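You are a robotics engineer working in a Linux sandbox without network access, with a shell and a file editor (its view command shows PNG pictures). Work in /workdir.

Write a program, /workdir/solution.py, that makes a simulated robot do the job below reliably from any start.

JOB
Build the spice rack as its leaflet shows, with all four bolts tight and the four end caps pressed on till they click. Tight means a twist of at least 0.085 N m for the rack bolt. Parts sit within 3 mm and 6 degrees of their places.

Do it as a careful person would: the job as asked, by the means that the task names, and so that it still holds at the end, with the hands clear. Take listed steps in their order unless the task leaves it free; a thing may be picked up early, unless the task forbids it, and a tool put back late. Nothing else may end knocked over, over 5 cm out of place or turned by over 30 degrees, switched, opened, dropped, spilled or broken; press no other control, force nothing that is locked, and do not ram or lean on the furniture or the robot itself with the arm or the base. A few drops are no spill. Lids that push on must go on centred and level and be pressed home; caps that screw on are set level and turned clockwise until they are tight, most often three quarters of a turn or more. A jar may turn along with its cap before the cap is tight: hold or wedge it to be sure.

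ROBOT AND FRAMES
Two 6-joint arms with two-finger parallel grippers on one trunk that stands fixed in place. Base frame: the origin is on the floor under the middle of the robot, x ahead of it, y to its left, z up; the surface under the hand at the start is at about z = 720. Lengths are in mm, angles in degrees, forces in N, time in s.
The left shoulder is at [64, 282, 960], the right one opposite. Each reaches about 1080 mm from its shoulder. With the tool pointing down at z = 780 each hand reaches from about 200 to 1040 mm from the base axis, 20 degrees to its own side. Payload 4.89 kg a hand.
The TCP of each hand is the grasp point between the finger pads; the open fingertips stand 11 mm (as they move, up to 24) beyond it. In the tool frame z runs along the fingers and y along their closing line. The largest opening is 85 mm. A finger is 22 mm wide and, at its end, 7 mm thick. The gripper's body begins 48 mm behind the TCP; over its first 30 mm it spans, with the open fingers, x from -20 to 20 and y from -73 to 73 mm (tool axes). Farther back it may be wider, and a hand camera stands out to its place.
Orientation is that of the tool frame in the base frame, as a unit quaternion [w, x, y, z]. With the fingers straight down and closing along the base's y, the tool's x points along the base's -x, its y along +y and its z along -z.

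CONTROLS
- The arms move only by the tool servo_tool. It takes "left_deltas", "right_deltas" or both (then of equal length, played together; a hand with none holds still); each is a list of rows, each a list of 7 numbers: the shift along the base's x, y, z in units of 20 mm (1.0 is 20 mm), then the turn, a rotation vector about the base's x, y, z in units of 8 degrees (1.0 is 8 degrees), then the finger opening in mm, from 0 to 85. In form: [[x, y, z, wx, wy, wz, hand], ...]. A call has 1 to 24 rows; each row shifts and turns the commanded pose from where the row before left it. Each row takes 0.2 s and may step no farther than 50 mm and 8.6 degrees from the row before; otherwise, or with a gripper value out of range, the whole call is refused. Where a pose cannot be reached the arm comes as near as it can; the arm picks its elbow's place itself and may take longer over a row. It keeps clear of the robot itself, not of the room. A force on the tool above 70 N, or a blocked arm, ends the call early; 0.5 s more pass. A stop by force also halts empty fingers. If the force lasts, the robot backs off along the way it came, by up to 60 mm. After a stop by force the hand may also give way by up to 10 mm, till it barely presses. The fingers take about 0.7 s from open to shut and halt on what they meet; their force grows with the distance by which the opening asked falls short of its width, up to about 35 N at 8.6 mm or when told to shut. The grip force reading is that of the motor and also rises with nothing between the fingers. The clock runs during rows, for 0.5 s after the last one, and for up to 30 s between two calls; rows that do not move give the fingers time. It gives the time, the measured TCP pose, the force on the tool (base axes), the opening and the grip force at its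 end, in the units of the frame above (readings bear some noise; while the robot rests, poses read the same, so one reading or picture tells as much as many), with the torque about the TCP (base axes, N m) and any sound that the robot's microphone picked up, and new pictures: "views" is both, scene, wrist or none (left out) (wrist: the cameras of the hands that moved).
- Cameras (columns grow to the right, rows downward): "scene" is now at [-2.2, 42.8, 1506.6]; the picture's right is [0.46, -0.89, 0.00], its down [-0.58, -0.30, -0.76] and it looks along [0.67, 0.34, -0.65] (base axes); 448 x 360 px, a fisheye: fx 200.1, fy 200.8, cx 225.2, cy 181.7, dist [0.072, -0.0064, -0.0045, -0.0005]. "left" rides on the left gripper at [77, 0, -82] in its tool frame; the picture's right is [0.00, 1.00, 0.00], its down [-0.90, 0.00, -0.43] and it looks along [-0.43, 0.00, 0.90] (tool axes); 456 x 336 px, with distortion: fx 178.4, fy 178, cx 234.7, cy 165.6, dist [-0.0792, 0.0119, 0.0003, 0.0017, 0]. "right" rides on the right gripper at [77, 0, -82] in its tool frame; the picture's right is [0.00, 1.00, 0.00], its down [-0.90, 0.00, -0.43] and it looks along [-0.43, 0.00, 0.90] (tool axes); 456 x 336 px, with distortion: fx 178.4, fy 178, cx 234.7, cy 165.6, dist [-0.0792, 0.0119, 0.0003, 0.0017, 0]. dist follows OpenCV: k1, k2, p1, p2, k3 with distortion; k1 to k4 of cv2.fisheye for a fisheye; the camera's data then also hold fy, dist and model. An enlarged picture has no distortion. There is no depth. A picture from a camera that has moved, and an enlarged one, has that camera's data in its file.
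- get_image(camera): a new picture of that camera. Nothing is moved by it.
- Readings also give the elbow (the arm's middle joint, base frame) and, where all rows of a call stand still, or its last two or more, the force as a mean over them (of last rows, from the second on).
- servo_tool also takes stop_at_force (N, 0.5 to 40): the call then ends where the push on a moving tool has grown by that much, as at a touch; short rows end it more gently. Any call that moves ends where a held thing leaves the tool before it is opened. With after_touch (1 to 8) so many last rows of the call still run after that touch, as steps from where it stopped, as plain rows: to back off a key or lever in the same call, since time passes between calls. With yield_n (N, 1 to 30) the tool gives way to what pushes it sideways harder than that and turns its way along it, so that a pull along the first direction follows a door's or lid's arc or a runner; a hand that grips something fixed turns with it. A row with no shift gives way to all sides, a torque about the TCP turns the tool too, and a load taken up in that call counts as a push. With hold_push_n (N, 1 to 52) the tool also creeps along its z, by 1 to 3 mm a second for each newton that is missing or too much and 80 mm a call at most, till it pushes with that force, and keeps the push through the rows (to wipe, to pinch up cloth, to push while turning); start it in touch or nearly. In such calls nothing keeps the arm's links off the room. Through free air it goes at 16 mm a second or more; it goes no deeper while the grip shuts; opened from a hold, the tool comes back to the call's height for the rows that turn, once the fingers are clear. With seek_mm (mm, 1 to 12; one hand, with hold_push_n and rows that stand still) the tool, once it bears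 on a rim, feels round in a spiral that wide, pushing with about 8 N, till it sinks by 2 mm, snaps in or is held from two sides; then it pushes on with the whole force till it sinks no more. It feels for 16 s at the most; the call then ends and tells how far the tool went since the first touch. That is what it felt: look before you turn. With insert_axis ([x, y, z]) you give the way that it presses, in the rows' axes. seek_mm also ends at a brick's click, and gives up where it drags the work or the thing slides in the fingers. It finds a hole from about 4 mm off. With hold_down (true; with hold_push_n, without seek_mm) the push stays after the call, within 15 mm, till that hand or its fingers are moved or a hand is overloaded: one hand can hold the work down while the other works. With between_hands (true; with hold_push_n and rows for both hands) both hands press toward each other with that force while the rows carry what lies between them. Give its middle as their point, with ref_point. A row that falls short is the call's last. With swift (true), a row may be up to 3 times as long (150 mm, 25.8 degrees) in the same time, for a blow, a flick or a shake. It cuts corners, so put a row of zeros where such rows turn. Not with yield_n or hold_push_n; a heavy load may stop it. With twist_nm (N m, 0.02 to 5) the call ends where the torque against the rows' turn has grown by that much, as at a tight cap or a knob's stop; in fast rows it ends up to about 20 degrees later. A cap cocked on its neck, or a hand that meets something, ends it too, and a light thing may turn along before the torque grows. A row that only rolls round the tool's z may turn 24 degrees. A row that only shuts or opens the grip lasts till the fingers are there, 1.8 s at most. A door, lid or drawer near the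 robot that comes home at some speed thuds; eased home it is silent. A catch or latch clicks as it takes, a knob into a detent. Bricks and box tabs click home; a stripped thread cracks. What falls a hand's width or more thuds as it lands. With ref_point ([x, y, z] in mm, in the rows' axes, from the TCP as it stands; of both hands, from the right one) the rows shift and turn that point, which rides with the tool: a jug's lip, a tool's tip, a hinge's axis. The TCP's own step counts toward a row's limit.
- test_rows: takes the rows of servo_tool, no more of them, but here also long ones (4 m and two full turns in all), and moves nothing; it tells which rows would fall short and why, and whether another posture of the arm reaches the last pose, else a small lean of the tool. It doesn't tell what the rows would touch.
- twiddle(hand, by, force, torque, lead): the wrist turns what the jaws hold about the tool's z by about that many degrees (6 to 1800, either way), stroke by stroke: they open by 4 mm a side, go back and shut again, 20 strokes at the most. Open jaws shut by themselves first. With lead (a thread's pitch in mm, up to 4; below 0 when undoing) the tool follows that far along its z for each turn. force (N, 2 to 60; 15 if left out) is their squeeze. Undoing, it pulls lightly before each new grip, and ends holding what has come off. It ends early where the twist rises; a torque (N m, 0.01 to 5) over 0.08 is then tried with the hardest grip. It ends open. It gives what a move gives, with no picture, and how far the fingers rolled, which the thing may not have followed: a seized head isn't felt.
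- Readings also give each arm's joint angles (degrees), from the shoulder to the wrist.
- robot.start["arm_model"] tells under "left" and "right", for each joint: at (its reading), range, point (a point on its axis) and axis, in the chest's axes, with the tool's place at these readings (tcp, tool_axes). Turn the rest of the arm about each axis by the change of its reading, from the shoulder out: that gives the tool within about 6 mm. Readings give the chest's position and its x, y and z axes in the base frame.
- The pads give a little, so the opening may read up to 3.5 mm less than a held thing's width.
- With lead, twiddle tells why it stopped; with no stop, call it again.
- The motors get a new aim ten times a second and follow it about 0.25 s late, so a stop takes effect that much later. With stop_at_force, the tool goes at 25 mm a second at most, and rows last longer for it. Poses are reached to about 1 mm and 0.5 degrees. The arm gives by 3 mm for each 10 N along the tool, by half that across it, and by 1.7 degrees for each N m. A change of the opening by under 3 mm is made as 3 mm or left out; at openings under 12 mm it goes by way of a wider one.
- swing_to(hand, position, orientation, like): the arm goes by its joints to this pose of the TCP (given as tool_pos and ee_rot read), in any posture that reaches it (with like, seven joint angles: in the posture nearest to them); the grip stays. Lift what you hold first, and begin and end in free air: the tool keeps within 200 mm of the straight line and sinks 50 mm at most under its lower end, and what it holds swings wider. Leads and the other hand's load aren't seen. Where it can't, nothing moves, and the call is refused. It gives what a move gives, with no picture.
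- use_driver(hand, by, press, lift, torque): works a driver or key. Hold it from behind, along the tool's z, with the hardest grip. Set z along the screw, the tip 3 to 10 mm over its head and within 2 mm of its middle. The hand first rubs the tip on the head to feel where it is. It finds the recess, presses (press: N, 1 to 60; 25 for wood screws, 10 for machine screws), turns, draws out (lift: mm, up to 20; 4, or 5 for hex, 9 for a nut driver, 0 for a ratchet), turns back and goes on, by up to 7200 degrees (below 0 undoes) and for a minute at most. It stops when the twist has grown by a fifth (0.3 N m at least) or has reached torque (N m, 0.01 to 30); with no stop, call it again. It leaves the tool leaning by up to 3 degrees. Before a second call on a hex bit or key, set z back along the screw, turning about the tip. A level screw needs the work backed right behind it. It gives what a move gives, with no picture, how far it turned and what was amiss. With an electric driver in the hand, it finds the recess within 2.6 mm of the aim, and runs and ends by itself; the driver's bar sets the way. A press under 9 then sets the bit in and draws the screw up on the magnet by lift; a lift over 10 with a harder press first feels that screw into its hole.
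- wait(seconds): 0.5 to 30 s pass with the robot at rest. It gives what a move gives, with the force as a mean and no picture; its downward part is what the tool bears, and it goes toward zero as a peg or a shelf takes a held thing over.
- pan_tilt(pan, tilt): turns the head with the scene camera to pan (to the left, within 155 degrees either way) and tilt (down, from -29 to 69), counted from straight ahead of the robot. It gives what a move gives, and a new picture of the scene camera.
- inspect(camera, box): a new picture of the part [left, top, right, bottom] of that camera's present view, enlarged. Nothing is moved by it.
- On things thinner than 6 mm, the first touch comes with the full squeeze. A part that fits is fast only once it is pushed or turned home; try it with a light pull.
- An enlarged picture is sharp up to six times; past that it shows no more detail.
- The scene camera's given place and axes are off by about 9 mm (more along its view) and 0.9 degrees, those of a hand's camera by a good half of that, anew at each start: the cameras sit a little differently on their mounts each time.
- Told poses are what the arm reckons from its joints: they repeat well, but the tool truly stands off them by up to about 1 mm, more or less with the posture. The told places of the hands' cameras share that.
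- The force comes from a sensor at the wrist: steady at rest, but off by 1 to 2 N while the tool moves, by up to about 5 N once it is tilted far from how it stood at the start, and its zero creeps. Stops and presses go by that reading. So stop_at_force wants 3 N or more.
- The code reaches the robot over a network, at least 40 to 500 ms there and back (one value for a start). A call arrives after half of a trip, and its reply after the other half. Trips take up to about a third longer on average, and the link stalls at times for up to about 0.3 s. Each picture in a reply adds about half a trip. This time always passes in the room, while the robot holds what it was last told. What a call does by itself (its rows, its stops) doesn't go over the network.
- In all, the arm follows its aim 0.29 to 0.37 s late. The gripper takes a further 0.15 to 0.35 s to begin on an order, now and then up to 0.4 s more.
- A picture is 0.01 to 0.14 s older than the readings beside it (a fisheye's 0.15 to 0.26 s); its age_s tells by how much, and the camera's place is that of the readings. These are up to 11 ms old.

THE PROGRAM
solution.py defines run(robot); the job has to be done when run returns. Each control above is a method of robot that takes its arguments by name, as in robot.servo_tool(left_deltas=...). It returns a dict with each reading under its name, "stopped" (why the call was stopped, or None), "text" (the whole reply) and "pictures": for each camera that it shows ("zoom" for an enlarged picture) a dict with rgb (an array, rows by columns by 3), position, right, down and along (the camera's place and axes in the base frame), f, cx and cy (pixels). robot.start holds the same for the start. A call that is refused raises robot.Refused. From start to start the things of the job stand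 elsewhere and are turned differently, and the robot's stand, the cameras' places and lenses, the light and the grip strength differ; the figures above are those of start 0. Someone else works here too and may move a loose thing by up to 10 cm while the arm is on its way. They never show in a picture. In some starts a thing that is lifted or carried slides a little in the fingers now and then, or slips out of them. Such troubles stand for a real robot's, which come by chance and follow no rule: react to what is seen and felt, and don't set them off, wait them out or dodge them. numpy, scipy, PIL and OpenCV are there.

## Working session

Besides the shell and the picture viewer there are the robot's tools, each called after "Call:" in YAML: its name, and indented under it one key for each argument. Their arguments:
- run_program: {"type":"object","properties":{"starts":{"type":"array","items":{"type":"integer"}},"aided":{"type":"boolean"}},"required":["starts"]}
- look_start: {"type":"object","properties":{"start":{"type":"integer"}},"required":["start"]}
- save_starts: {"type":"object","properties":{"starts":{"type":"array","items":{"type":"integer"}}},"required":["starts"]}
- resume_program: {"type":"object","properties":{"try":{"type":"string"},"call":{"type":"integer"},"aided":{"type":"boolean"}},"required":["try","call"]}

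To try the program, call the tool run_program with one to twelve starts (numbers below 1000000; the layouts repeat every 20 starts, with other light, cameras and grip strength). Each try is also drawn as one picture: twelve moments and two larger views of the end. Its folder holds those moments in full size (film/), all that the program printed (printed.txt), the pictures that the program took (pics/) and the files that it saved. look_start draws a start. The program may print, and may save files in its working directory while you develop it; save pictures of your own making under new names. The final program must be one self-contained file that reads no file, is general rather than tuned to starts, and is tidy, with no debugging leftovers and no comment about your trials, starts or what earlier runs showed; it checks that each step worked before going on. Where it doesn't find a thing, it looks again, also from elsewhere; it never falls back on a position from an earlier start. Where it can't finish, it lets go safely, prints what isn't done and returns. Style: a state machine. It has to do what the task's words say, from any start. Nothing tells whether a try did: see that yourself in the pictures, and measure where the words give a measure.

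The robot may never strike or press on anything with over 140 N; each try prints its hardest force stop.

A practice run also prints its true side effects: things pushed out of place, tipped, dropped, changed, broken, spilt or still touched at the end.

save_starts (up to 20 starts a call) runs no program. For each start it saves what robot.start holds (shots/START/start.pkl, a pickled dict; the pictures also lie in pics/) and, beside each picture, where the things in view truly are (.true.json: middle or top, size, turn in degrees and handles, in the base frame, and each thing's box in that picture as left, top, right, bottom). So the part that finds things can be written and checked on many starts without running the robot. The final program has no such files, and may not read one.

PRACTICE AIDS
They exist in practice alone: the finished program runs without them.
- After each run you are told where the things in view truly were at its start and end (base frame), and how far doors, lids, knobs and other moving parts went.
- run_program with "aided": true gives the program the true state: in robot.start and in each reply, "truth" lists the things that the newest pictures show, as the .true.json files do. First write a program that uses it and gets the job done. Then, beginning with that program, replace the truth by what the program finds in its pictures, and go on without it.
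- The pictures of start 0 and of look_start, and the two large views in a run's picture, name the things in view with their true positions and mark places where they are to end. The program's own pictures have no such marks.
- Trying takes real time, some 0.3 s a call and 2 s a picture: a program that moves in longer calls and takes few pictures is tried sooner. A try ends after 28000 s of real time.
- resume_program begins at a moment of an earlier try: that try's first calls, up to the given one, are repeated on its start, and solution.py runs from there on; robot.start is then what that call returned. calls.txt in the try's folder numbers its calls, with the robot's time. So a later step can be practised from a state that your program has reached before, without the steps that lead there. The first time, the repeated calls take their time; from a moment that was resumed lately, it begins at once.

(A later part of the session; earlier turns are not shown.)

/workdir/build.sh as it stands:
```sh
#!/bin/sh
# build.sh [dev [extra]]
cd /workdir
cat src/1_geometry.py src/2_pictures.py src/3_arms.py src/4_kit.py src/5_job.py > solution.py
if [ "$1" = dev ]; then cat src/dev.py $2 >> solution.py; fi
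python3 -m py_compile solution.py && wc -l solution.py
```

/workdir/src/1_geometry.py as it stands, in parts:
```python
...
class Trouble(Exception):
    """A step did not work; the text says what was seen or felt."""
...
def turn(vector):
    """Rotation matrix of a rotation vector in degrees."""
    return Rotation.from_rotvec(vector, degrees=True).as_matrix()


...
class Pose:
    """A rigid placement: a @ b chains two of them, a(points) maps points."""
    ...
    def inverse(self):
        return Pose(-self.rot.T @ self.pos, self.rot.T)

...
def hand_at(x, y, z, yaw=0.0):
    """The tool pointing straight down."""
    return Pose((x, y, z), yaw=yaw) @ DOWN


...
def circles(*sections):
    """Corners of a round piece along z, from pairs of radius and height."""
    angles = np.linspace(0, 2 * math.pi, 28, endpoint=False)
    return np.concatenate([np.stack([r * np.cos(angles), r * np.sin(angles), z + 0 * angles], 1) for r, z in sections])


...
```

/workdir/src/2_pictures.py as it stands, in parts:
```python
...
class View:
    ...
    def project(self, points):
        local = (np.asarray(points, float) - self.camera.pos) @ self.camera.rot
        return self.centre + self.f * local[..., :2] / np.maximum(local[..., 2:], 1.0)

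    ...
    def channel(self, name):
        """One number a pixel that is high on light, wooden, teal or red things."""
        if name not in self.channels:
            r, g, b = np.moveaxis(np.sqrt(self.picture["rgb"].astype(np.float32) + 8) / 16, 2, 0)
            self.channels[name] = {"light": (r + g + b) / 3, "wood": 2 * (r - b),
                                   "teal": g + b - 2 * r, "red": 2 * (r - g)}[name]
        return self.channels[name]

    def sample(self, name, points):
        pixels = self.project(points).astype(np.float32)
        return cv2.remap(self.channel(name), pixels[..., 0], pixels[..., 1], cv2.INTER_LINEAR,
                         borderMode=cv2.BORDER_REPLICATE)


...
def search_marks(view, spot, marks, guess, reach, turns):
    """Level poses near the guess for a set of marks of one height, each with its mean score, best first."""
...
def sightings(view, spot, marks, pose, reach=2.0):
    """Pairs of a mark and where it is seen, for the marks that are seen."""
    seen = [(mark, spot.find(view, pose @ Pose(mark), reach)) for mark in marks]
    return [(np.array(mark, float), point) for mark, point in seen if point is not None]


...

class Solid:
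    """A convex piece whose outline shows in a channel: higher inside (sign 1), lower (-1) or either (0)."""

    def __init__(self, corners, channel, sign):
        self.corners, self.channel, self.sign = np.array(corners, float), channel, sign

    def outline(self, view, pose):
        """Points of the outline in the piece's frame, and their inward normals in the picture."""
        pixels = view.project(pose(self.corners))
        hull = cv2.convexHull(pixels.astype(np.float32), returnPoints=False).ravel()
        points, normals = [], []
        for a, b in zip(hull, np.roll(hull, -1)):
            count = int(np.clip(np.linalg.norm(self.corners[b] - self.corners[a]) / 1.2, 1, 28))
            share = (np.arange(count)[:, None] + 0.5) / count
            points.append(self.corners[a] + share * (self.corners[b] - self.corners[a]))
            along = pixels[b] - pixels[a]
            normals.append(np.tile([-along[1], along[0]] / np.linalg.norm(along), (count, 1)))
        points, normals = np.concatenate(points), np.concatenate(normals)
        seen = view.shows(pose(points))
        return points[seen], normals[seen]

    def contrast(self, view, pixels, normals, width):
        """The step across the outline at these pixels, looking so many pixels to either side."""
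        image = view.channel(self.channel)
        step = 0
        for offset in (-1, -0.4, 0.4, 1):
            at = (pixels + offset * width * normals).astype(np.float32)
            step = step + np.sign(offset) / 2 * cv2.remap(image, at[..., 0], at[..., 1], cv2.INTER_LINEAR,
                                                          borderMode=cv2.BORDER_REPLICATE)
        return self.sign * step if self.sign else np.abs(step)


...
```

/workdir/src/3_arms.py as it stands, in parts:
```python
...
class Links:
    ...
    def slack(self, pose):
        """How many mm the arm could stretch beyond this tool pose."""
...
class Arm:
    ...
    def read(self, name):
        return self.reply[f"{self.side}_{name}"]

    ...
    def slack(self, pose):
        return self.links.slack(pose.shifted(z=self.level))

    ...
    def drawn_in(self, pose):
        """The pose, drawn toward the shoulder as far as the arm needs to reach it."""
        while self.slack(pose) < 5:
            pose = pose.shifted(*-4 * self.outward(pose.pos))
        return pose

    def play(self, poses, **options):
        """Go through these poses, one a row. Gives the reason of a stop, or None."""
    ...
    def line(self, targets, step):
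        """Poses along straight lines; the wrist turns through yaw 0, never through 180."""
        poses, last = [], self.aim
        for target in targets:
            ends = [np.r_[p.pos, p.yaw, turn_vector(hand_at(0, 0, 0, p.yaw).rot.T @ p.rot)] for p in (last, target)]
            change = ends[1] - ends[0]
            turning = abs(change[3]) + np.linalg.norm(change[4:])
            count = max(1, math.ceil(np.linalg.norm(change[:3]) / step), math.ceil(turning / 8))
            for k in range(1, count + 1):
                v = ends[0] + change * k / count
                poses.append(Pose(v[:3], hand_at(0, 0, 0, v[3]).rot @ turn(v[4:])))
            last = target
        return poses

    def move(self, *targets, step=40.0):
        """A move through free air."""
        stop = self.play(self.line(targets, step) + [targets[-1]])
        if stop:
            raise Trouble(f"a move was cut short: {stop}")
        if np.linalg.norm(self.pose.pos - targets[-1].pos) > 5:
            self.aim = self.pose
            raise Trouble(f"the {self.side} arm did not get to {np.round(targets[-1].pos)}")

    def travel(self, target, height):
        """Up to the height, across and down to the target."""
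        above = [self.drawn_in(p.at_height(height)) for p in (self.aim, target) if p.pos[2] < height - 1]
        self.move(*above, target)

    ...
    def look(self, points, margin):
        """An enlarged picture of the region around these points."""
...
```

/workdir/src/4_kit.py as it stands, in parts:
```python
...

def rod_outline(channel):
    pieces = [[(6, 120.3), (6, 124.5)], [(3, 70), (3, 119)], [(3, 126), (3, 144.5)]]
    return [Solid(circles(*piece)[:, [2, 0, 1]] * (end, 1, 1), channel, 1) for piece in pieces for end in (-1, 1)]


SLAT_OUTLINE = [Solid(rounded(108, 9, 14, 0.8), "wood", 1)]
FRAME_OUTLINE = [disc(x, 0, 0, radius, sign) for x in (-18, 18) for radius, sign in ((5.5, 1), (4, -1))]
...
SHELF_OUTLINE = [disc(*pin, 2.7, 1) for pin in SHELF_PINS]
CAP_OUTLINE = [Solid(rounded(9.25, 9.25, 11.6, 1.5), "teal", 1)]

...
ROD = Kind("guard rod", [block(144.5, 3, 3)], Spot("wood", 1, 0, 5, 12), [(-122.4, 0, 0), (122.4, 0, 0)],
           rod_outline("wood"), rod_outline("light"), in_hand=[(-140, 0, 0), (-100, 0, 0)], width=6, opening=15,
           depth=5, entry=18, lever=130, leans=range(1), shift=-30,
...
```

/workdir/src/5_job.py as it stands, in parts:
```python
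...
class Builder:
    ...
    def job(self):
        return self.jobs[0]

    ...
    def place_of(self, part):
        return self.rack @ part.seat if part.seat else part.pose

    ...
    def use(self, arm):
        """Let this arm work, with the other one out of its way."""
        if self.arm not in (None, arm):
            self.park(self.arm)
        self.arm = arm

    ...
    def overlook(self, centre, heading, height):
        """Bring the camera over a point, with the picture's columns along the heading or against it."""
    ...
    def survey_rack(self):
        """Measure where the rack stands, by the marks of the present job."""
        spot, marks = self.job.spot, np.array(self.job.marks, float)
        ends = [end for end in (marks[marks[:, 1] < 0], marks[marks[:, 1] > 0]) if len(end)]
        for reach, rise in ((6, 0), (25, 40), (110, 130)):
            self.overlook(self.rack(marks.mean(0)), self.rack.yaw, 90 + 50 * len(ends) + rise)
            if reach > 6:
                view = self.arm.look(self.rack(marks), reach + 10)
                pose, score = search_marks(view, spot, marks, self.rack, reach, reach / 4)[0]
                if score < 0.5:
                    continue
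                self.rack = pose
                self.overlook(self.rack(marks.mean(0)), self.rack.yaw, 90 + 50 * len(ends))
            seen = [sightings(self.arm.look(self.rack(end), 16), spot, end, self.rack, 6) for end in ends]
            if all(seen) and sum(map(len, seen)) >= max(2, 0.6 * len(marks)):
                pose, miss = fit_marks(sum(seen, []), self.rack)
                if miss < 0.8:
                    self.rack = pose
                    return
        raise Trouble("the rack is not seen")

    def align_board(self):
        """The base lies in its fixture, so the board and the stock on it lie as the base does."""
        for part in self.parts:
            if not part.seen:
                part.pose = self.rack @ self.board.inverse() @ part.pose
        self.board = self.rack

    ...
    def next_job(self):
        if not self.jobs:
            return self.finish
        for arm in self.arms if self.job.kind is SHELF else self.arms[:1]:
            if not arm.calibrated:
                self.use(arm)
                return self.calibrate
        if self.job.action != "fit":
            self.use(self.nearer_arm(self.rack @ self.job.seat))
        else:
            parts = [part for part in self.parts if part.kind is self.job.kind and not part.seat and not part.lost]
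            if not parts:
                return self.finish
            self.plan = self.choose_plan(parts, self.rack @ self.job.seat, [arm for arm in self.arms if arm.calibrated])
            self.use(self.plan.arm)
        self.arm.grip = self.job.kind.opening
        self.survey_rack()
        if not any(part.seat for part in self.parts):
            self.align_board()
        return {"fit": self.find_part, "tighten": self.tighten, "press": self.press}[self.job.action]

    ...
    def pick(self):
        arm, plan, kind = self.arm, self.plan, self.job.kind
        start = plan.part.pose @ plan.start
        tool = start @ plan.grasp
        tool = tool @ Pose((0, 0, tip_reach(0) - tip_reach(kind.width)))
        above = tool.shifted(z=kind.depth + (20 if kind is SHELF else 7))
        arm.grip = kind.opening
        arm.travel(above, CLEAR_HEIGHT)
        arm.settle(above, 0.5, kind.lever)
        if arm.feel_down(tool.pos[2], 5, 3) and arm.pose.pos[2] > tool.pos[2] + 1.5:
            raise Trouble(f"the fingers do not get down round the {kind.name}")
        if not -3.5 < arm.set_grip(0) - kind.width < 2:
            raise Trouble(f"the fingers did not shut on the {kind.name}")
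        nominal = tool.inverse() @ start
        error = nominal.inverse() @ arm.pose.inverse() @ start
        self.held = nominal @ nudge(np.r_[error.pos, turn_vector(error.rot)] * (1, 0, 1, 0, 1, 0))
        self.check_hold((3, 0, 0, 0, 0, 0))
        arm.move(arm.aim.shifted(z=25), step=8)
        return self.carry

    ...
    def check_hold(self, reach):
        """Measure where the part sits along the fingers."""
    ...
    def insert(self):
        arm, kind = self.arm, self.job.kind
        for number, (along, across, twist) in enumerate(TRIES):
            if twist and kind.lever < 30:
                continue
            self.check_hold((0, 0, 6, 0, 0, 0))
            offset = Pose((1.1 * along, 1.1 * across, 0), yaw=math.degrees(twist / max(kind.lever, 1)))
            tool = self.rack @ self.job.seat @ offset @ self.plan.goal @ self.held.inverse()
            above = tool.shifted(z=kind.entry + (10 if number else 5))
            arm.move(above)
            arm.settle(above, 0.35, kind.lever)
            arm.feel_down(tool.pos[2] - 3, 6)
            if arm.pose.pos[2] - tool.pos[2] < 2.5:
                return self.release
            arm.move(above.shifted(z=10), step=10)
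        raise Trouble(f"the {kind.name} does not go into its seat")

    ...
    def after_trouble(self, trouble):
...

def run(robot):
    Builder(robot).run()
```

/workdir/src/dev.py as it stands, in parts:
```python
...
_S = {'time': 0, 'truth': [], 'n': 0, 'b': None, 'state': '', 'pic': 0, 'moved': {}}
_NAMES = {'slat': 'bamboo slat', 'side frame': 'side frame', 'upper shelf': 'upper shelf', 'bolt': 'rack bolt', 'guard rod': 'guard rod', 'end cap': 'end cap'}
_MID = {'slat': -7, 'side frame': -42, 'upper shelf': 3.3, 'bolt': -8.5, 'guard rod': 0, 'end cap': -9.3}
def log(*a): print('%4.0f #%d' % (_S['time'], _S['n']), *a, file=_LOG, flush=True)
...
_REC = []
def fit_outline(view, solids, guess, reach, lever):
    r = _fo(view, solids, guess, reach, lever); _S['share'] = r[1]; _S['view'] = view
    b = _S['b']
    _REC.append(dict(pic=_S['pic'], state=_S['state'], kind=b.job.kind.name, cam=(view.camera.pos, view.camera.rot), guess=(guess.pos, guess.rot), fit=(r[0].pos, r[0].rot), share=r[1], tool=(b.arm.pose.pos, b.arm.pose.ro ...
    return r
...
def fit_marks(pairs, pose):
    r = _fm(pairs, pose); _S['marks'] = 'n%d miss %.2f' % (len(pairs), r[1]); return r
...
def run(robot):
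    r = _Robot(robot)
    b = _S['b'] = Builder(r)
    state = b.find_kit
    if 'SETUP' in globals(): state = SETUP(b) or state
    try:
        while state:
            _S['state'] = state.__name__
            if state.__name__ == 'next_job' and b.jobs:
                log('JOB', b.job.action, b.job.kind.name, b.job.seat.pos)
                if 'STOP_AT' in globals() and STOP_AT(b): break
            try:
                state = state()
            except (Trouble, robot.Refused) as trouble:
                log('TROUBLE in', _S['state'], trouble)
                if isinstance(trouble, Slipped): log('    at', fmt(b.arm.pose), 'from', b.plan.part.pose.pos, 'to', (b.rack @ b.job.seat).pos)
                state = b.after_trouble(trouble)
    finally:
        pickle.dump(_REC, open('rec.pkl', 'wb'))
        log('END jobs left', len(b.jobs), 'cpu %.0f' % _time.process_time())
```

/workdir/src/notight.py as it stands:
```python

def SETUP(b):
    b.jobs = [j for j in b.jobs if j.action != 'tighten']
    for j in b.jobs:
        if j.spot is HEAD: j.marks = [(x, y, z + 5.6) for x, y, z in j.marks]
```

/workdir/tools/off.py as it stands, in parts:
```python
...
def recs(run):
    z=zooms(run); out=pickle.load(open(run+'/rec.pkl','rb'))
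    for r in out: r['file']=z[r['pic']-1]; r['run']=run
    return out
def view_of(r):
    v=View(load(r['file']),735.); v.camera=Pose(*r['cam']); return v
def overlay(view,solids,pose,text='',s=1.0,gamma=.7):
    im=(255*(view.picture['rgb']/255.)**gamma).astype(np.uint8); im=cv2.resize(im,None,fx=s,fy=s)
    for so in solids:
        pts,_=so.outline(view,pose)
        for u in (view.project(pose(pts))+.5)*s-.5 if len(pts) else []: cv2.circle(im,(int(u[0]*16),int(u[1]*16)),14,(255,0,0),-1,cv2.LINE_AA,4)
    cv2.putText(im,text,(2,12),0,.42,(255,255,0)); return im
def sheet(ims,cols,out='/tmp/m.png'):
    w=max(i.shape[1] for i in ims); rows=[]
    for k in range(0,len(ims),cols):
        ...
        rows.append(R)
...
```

Call:
resume_program:
  try: "022_start9"
  call: 48

```text
start 9: the program ran to its end; ended at 97 s after 23 calls; force stops 0; side effects: none; picture: runs/023_start9/film.png
truly, at the start (base frame, mm): bamboo slat middle [645.0, 225.0, 748.0], turned -90.0 degrees; bamboo slat middle [681.0, 225.0, 748.0], turned -90.0 degrees; bamboo slat middle [717.0, 225.0, 748.0], turned -90.0 degrees; bamboo slat middle [753.0, 225.0, 748.0], turned -90.0 degrees; bamboo slat middle [789.0, 225.0, 748.0], turned -90.0 degrees; side frame middle [882.0, 280.0, 815.0], turned -90.0 degrees; guard rod middle [790.0, -270.0, 754.0], turned 0.0 degrees; side frame middle [882.0, 190.0, 815.0], turned -90.0 degrees; guard rod middle [790.0, -310.0, 754.0], turned 0.0 degrees; upper shelf middle [670.0, -70.0, 755.0], turned -90.0 degrees; rack bolt middle [650.0, -435.0, 749.0], turned -90.0 degrees; end cap middle [655.0, -372.0, 748.0], turned -90.0 degrees; rack bolt middle [685.0, -435.0, 749.0], turned -90.0 degrees; end cap middle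 [703.0, -372.0, 748.0], turned -90.0 degrees; rack bolt middle [720.0, -435.0, 749.0], turned -90.0 degrees; end cap middle [751.0, -372.0, 748.0], turned -90.0 degrees
truly, at the end (base frame, mm): bamboo slat middle [844.0, -70.0, 755.0], turned -90.0 degrees; bamboo slat middle [681.0, 225.0, 748.0], turned -90.0 degrees; bamboo slat middle [717.0, 225.0, 748.0], turned -90.0 degrees; bamboo slat middle [753.0, 225.0, 748.0], turned -90.0 degrees; bamboo slat middle [789.0, 225.0, 748.0], turned -90.0 degrees; side frame middle [882.0, 280.0, 815.0], turned -90.0 degrees; guard rod middle [790.0, -270.0, 754.0], turned 0.0 degrees; side frame middle [882.0, 190.0, 815.0], turned -90.0 degrees; guard rod middle [790.0, -310.0, 754.0], turned 0.0 degrees; upper shelf middle [670.0, -70.0, 755.0], turned -90.0 degrees; end cap middle [799.0, -372.0, 748.0], turned -90.0 degrees; spice rack base middle [810.0, -70.0, 750.0], turned -90.0 degrees; spice rack board middle [790.0, -70.0, 747.0], turned -90.0 degrees; spice rack leaflet middle [1110.0, -60.0, 853.0], turned -92.0 degrees; red hex key middle [880.0, -405.0, 787.0], turned 0.0 degrees
227. ] y72 t5 slack 0 [22.1, 72.5, 0.0, 1.2, 76.6, 85.6, 94.5] 
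aim [842.1 -59.1 228. ] s-16 [830.6 -57.5 226.8] y72 t5 slack -0 [22.1, 72.5, 0.0, 1.2, 76.6, 85.6, 94.5] 
aim [845.8 -58.6 228. ] s-17 [832.6 -56.1 226. ] y66 t5 slack 0 [22.2, 72.0, 0.0, 2.4, 77.6, 86.3, 88.4] 
aim [849.4 -58.2 228. ] s-16 [836.7 -54.6 226. ] y60 t5 slack -0 [22.3, 72.7, 0.0, 1.3, 77.8, 87.4, 82.4] 
aim [853.1 -57.7 228. ] s-15 [840.4 -54.9 225.7] y54 t5 slack 0 [22.4, 72.7, 0.0, 1.5, 78.9, 88.1, 76.6] 
aim [856.7 -57.2 228. ] s-13 [844.2 -54.  226.4] y48 t6 slack -0 [22.3, 72.8, 0.0, 1.3, 79.5, 88.5, 70.4] 
aim [860.4 -56.7 228. ] s-10 [848.2 -54.3 226.4] y42 t6 slack -0 [22.4, 73.0, 0.0, 1.2, 80.5, 88.8, 64.7] 
aim [864.1 -56.2 228. ] s-7 [852.6 -53.9 226.4] y36 t8 slack 2 [22.2, 70.5, 0.0, 6.6, 84.5, 88.6, 58.4] 
aim [867.7 -55.8 228. ] s-3 [855.9 -53.1 226.9] y30 t9 slack 5 [22.0, 67.6, 0.0, 12.9, 89.3, 88.3, 52.0] 
aim [871.4 -55.3 228. ] s1 [860.  -53.  225.8] y24 t10 slack 6 [21.7, 67.0, 0.0, 14.8, 91.4, 87.9, 46.1] 
aim [875.  -54.8 228. ] s5 [863.9 -52.3 226.8] y17 t11 slack 8 [21.4, 66.4, 0.0, 16.2, 93.2, 87.2, 39.6] 
aim [878.7 -54.3 228. ] s8 [867.2 -51.9 227.4] y11 t12 slack 10 [21.0, 65.6, 0.0, 18.2, 95.2, 85.9, 33.5] 
aim [879.8 -55.  196.9] s14 [868.6 -53.  195.9] y11 t12 slack 16 [21.0, 65.4, 0.0, 23.1, 100.0, 85.9, 33.6] 
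aim [881.  -55.7 165.8] s19 [869.3 -53.  164.7] y11 t12 slack 22 [21.0, 65.7, 0.0, 27.0, 104.3, 85.9, 33.6] 
aim [882.2 -56.3 134.6] s23 [870.7 -54.3 133.7] y11 t12 slack 26 [21.0, 66.9, 0.0, 29.2, 107.6, 85.9, 33.6] 
again [871.1 -54.3 133.2] y11 t12 slack 26 [21.0, 67.0, 0.0, 29.1, 107.6, 85.9, 33.6] 
time: 97.0
left_tool_pos: [871.1, -54.3, 868.2]
left_ee_rot: [0.073, -0.105, 0.989, -0.078]
left_ft_force: [-0.2, 0.8, 0.3]
left_mean force: [-0.11, 0.77, 0.15]
left_torque: [-0.09, -0.03, -0.01]
left_opening: 22.8
left_grasp_force: 0.0
left_joint angles: [21.0, 67.0, 0.0, 29.1, 107.6, 85.9, 33.6]
left_elbow: [422.8, 272.9, 1125.8]
right_tool_pos: [379.8, -639.8, 1050.3]
right_ee_rot: [0.0, 0.0, 1.0, 0.001]
right_ft_force: [0.4, -0.1, -0.1]
right_mean force: [0.43, -0.06, 0.05]
right_torque: [0.02, 0.04, 0.0]
right_opening: 85.2
right_grasp_force: 0.1
right_joint angles: [-54.8, -16.4, 0.0, 117.5, 101.0, 89.9, -54.8]
right_elbow: [-4.0, -318.0, 1368.0]
left joints allow a turn about the tool's z of: [200.0, -140.0]
chest position: [0.1, 0.0, 960.0]
chest axes: [[1.0, 0.0, 0.0], [0.0, 1.0, 0.0], [0.0, 0.0, 1.0]]
head pan, tilt: [-0.1, 48.0]
```

```bash
cd /workdir && cat > /tmp/rod.py <<'EOF'
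exec(open('/workdir/tools/off.py').read())
class S2(Solid):
    def contrast(self, view, pixels, normals, width):
        t=0
        for ch,w in (('light',1),('wood',1.0)):
            t=t+(w*Solid.contrast(Solid(self.corners,ch,1),view,pixels,normals,width))**2
        return np.sqrt(t)
def ends(pieces): return [S2(circles(*piece)[:, [2, 0, 1]] * (end, 1, 1), '', 1) for piece in pieces for end in (-1, 1)]
sol=ends([[(6, 120.3), (6, 124.5)], [(3, 70), (3, 119)], [(3, 126), (3, 144.5)]])
ims=[]
for run in sorted(glob.glob('runs/022_*')):
    for r in recs(run):
        if r['kind']!='guard rod': continue
        v=view_of(r); g=Pose(*r['guess'])
        reach=(4,0,0,0,0,0) if r['state'] in('pick','insert') else (7,7,0,0,0,3)
        p,sh=fit_outline(v,sol,g,reach,130)
        d=g.inverse()@p; d0=g.inverse()@Pose(*r['fit'])
        print(run[-7:],r['pic'],r['state'],d.pos,'%.2f'%d.yaw,'sh %.2f'%sh,'| old',d0.pos,'%.2f'%r['share'],r['truth'])
        ims.append(overlay(v,sol,p,r['state'],.6))
sheet(ims[:20],4)
EOF
python3 /tmp/rod.py
```

```text
_start1 103 find_part [-0.19  0.3   0.  ] 0.03 sh 0.90 | old [-0.38 -0.23  0.  ] 0.61 T-d [-0.5  0.3  0. ] yaw 0.0 tilt 9
_start1 104 pick [-0.52 -0.    0.  ] -0.00 sh 0.66 | old [3.97 0.   0.  ] 0.18 T-d [-4.4  0.1 -0. ] yaw 0.0 tilt 9
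_start1 107 find_part [-0.34  0.56  0.  ] 0.12 sh 0.89 | old [-0.45  0.49  0.  ] 0.61 T-d [-0.  -0.2  0. ] yaw 0.0 tilt 9
_start1 108 pick [-0.45  0.    0.  ] -0.00 sh 0.74 | old [4.05 0.   0.  ] 0.21 T-d [-4.1  0.  -0. ] yaw 0.0 tilt 9
_start1 109 insert [-0.67  0.    0.  ] -0.00 sh 0.50 | old [ 0.    0.   -1.39] 0.29 T-d [-0.4  0.   0.7] yaw 90.0 tilt 9
_start1 110 check_seat [-0.22 -0.3   0.  ] 0.03 sh 0.92 | old [-0.26 -0.26  0.  ] 0.76 T-d [-0.  -0.5  0. ] yaw 90.0 tilt 9
_start1 113 find_part [-0.9  -0.53  0.  ] -0.17 sh 0.91 | old [-0.97 -0.71  0.  ] 0.61 T-d [0.2 0.8 0. ] yaw 0.0 tilt 9
_start1 114 pick [-0.04  0.    0.  ] -0.00 sh 0.77 | old [4.5 0.  0. ] 0.16 T-d [-4.3 -0.4 -0. ] yaw 0.0 tilt 9
_start1 115 insert [-0.38  0.    0.  ] -0.00 sh 0.53 | old [ 0.    0.   -4.35] 0.37 T-d [0.4 0.3 4.1] yaw 90.0 tilt 6
_start1 116 check_seat [ 0.   -0.08  0.  ] 0.08 sh 0.89 | old [ 0.07 -0.23  0.  ] 0.79 T-d [ 0.2 -0.6  0. ] yaw 90.0 tilt 9
_start2 95 find_part [ 0.04 -0.71  0.  ] -0.12 sh 0.90 | old [-0.04 -0.45  0.  ] 0.63 T-d [-0.1  0.4  0. ] yaw 0.0 tilt 9
_start2 96 pick [ 0.71  0.   -0.  ] -0.00 sh 0.71 | old [5.33 0.   0.  ] 0.17 T-d [-5.5 -0.8  0. ] yaw 0.0 tilt 9
_start2 97 insert [-0.6  0.   0. ] -0.00 sh 0.82 | old [-0.    0.   -0.34] 0.58 T-d [-0.1 -0.6  0. ] yaw 90.0 tilt 9
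_start2 98 check_seat [-0.19 -0.53  0.  ] 0.05 sh 0.91 | old [-0.38 -1.2   0.  ] 0.65 T-d [-1.3 -0.1  0. ] yaw 90.0 tilt 9
_start3 106 find_part [ 1.09 -0.45  0.  ] 0.17 sh 0.91 | old [ 0.94 -0.26  0.  ] 0.64 T-d [-0.7 -0.5  0. ] yaw 0.0 tilt 9
_start3 107 pick [0.11 0.   0.  ] -0.00 sh 0.50 | old [ 4.65 -0.    0.  ] 0.18 T-d [-5.3 -0.1  0. ] yaw 0.0 tilt 9
_start3 108 insert [0.3 0.  0. ] 0.00 sh 0.80 | old [ 0.   -0.   -1.35] 0.70 T-d [-0.4 -0.3  1.6] yaw 90.0 tilt 9
_start3 109 check_seat [ 0.49 -1.01  0.  ] 0.31 sh 0.89 | old [ 0.34 -1.69  0.  ] 0.53 T-d [-1.6 -0.8  0. ] yaw 90.0 tilt 9
_start3 112 find_part [ 0.86 -0.82  0.  ] 0.07 sh 0.91 | old [ 0.79 -0.75  0.  ] 0.63 T-d [-0.6  0.   0. ] yaw 0.0 tilt 9
_start3 113 pick [0.04 0.   0.  ] -0.00 sh 0.49 | old [-1.28  0.    0.  ] 0.26 T-d [ 0.7 -0.6 -0.2] yaw 0.0 tilt 9
_start3 114 insert [0.23 0.   0.  ] 0.00 sh 0.78 | old [ 0.   0.  -0.3] 0.51 T-d [-0.6 -1.  -0.3] yaw 90.0 tilt 6
_start3 115 check_seat [0.45 0.15 0.  ] 0.17 sh 0.92 | old [-0.19  0.04  0.  ] 0.81 T-d [-1.   0.1  0. ] yaw 90.0 tilt 9
```

View /tmp/m.png

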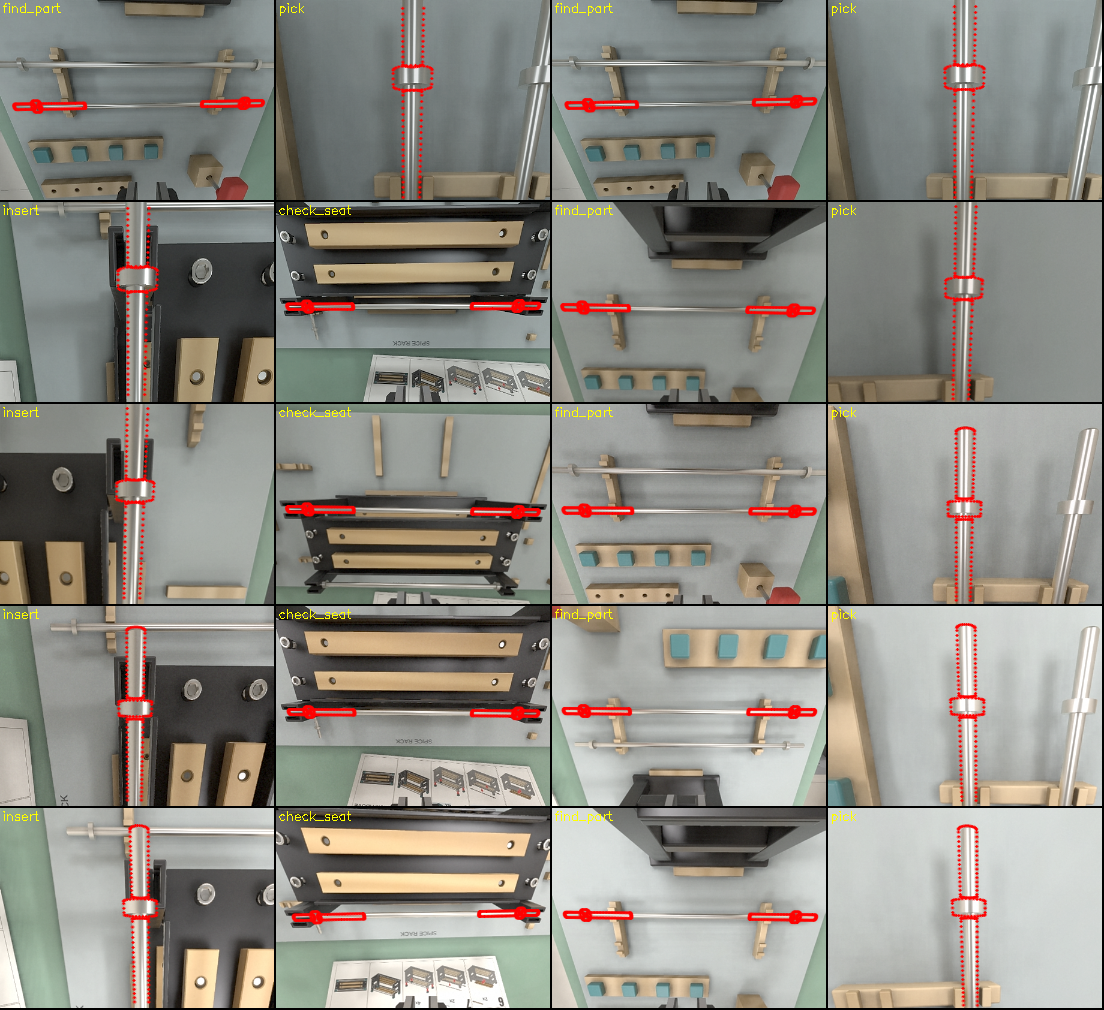

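```bash
cd /workdir && python3 - <<'EOF'
p='src/2_pictures.py'; s=open(p).read()
a=s.index('class Solid:'); b=s.index('    def outline(self')
s=s[:a]+'''class Solid:
    """A convex piece whose outline shows in a channel, higher inside (sign 1) or lower (-1), or as any edge."""

    def __init__(self, corners, channel=None, sign=1):
        self.corners, self.channel, self.sign = np.array(corners, float), channel, sign

'''+s[b:]
a=s.index('        image = view.channel(self.channel)\n        step = 0'); b=s.index('def fit_outline')
s=s[:a]+'''        def step(name):
            return sum(np.sign(offset) / 2 * view.at(name, pixels + offset * width * normals)
                       for offset in (-1, -0.4, 0.4, 1))

        return self.sign * step(self.channel) if self.channel else np.hypot(step("light"), step("wood"))


'''+s[b:]
s=s.replace('''    def sample(self, name, points):
        pixels = self.project(points).astype(np.float32)
        return cv2.remap(self.channel(name), pixels[..., 0], pixels[..., 1], cv2.INTER_LINEAR,
                         borderMode=cv2.BORDER_REPLICATE)
''','''    def at(self, name, pixels):
        return cv2.remap(self.channel(name), pixels.astype(np.float32), None, cv2.INTER_LINEAR,
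                         borderMode=cv2.BORDER_REPLICATE)

    def sample(self, name, points):
        return self.at(name, self.project(points))
''')
open(p,'w').write(s)

p='src/4_kit.py'; s=open(p).read()
a=s.index('def rod_outline'); b=s.index('SLAT_OUTLINE =')
s=s[:a]+s[b:]
s=s.replace('''CAP_OUTLINE =''','''ROD_PIECES = [[(6, 120.3), (6, 124.5)], [(3, 70), (3, 119)], [(3, 126), (3, 144.5)]]
ROD_OUTLINE = [Solid(circles(*piece)[:, [2, 0, 1]] * (end, 1, 1)) for piece in ROD_PIECES for end in (-1, 1)]
CAP_OUTLINE =''').replace('rod_outline("wood"), rod_outline("light")','ROD_OUTLINE, ROD_OUTLINE')
open(p,'w').write(s)

p='src/3_arms.py'; s=open(p).read()
s=s.replace('''                poses.append(Pose(v[:3], hand_at(0, 0, 0, v[3]).rot @ turn(v[4:])))''','''                poses.append(self.drawn_in(Pose(v[:3], hand_at(0, 0, 0, v[3]).rot @ turn(v[4:]))))''')
s=s.replace("while self.slack(pose) < 5:","while self.slack(pose) < 3:")
a=s.index('        stop = self.play(self.line(targets, step)'); b=s.index('    def travel')
s=s[:a]+'''        for _ in range(2):
            poses = self.line(targets, step)
            if stop := self.play(poses + poses[-1:]):
                raise Trouble(f"a move was cut short: {stop}")
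            if np.linalg.norm(self.pose.pos - targets[-1].pos) < 3:
                return
            self.aim, targets = self.pose, targets[-1:]
        raise Trouble(f"the {self.side} arm did not get to {np.round(targets[-1].pos)}")

'''+s[b:]
open(p,'w').write(s)

p='src/5_job.py'; s=open(p).read()
a=s.index('        for reach, rise in ((6, 0)'); b=s.index('    def align_board')
s=s[:a]+'''        for reach in (0, 25, 110):
            if reach:
                self.overlook(self.rack(marks.mean(0)), self.rack.yaw, 200 + reach)
                view = self.arm.look(self.rack(marks), reach + 10)
                pose, score = search_marks(view, spot, marks, self.rack, reach, reach / 4)[0]
                if score < 0.4:
                    continue
                self.rack = pose
            seen = []
            for end in sorted(ends, key=lambda end: np.linalg.norm(self.rack(end[0]) - self.arm.pose.pos)):
                self.overlook(self.rack(end.mean(0)), self.rack.yaw, 140)
                seen.append(sightings(self.arm.look(self.rack(end), 16), spot, end, self.rack, 6))
            if all(seen) and sum(map(len, seen)) >= max(2, 0.6 * len(marks)):
                pose, miss = fit_marks(sum(seen, []), self.rack)
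                if miss < 0.8:
                    self.rack = pose
                    return
        raise Trouble("the rack is not seen")

'''+s[b:]
s=s.replace('''        self.check_hold((3, 0, 0, 0, 0, 0))
''','''        if kind.lever < 60:
            self.check_hold((3, 0, 0, 0, 0, 0))
''')
s=s.replace("self.check_hold((0, 0, 6, 0, 0, 0))","self.check_hold((0, 0, 6, 0, 0, 0) if kind.lever < 60 else (4, 0, 0, 0, 0, 0))")
s=s.replace("if arm.pose.pos[2] - tool.pos[2] < 2.5:","if arm.pose.pos[2] - tool.pos[2] < min(6.5, 0.55 * kind.entry):")
s=s.replace('''        if self.job.action != "fit":
            self.use(''','''        if self.job.action == "fit" and any(part.seat is self.job.seat for part in self.parts):
            return self.check_seat
        if self.job.action != "fit":
            self.use(''')
open(p,'w').write(s)

p='src/dev.py'; s=open(p).read()
s=s.replace("""                state = b.after_trouble(trouble)
""","""                state = b.after_trouble(trouble)
                if isinstance(trouble, Slipped): _dropped(b)
""")
s=s.replace("def run(robot):","""def _dropped(b):
    a, kind = b.arm, b.job.kind
    c = (a.pose.pos + b.plan.part.pose.pos) / 2 * (1, 1, 0)
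    a.travel(a.drawn_in(hand_at(c[0] + 60, c[1], 260)), 228)
    a.look([c], 130)
    known = [b.place_of(p)((0, 0, _MID[kind.name])) + (0, 0, 735) for p in b.parts if p.kind is kind and p is not b.plan.part]
    for t in _S['truth']:
        if t['name'] == _NAMES[kind.name] and all(np.linalg.norm(t['centre'] - k) > 5 for k in known):
            log('    LANDED p%d' % _S['pic'], t['name'], np.array(t['centre']) - (b.plan.part.pose((0, 0, _MID[kind.name])) + (0, 0, 735)), 'yaw', t['yaw'], 'tilt', t['tilt'])
def run(robot):""")
open(p,'w').write(s)
EOF
./build.sh dev src/notight.py
```

```text
1218 solution.py
```

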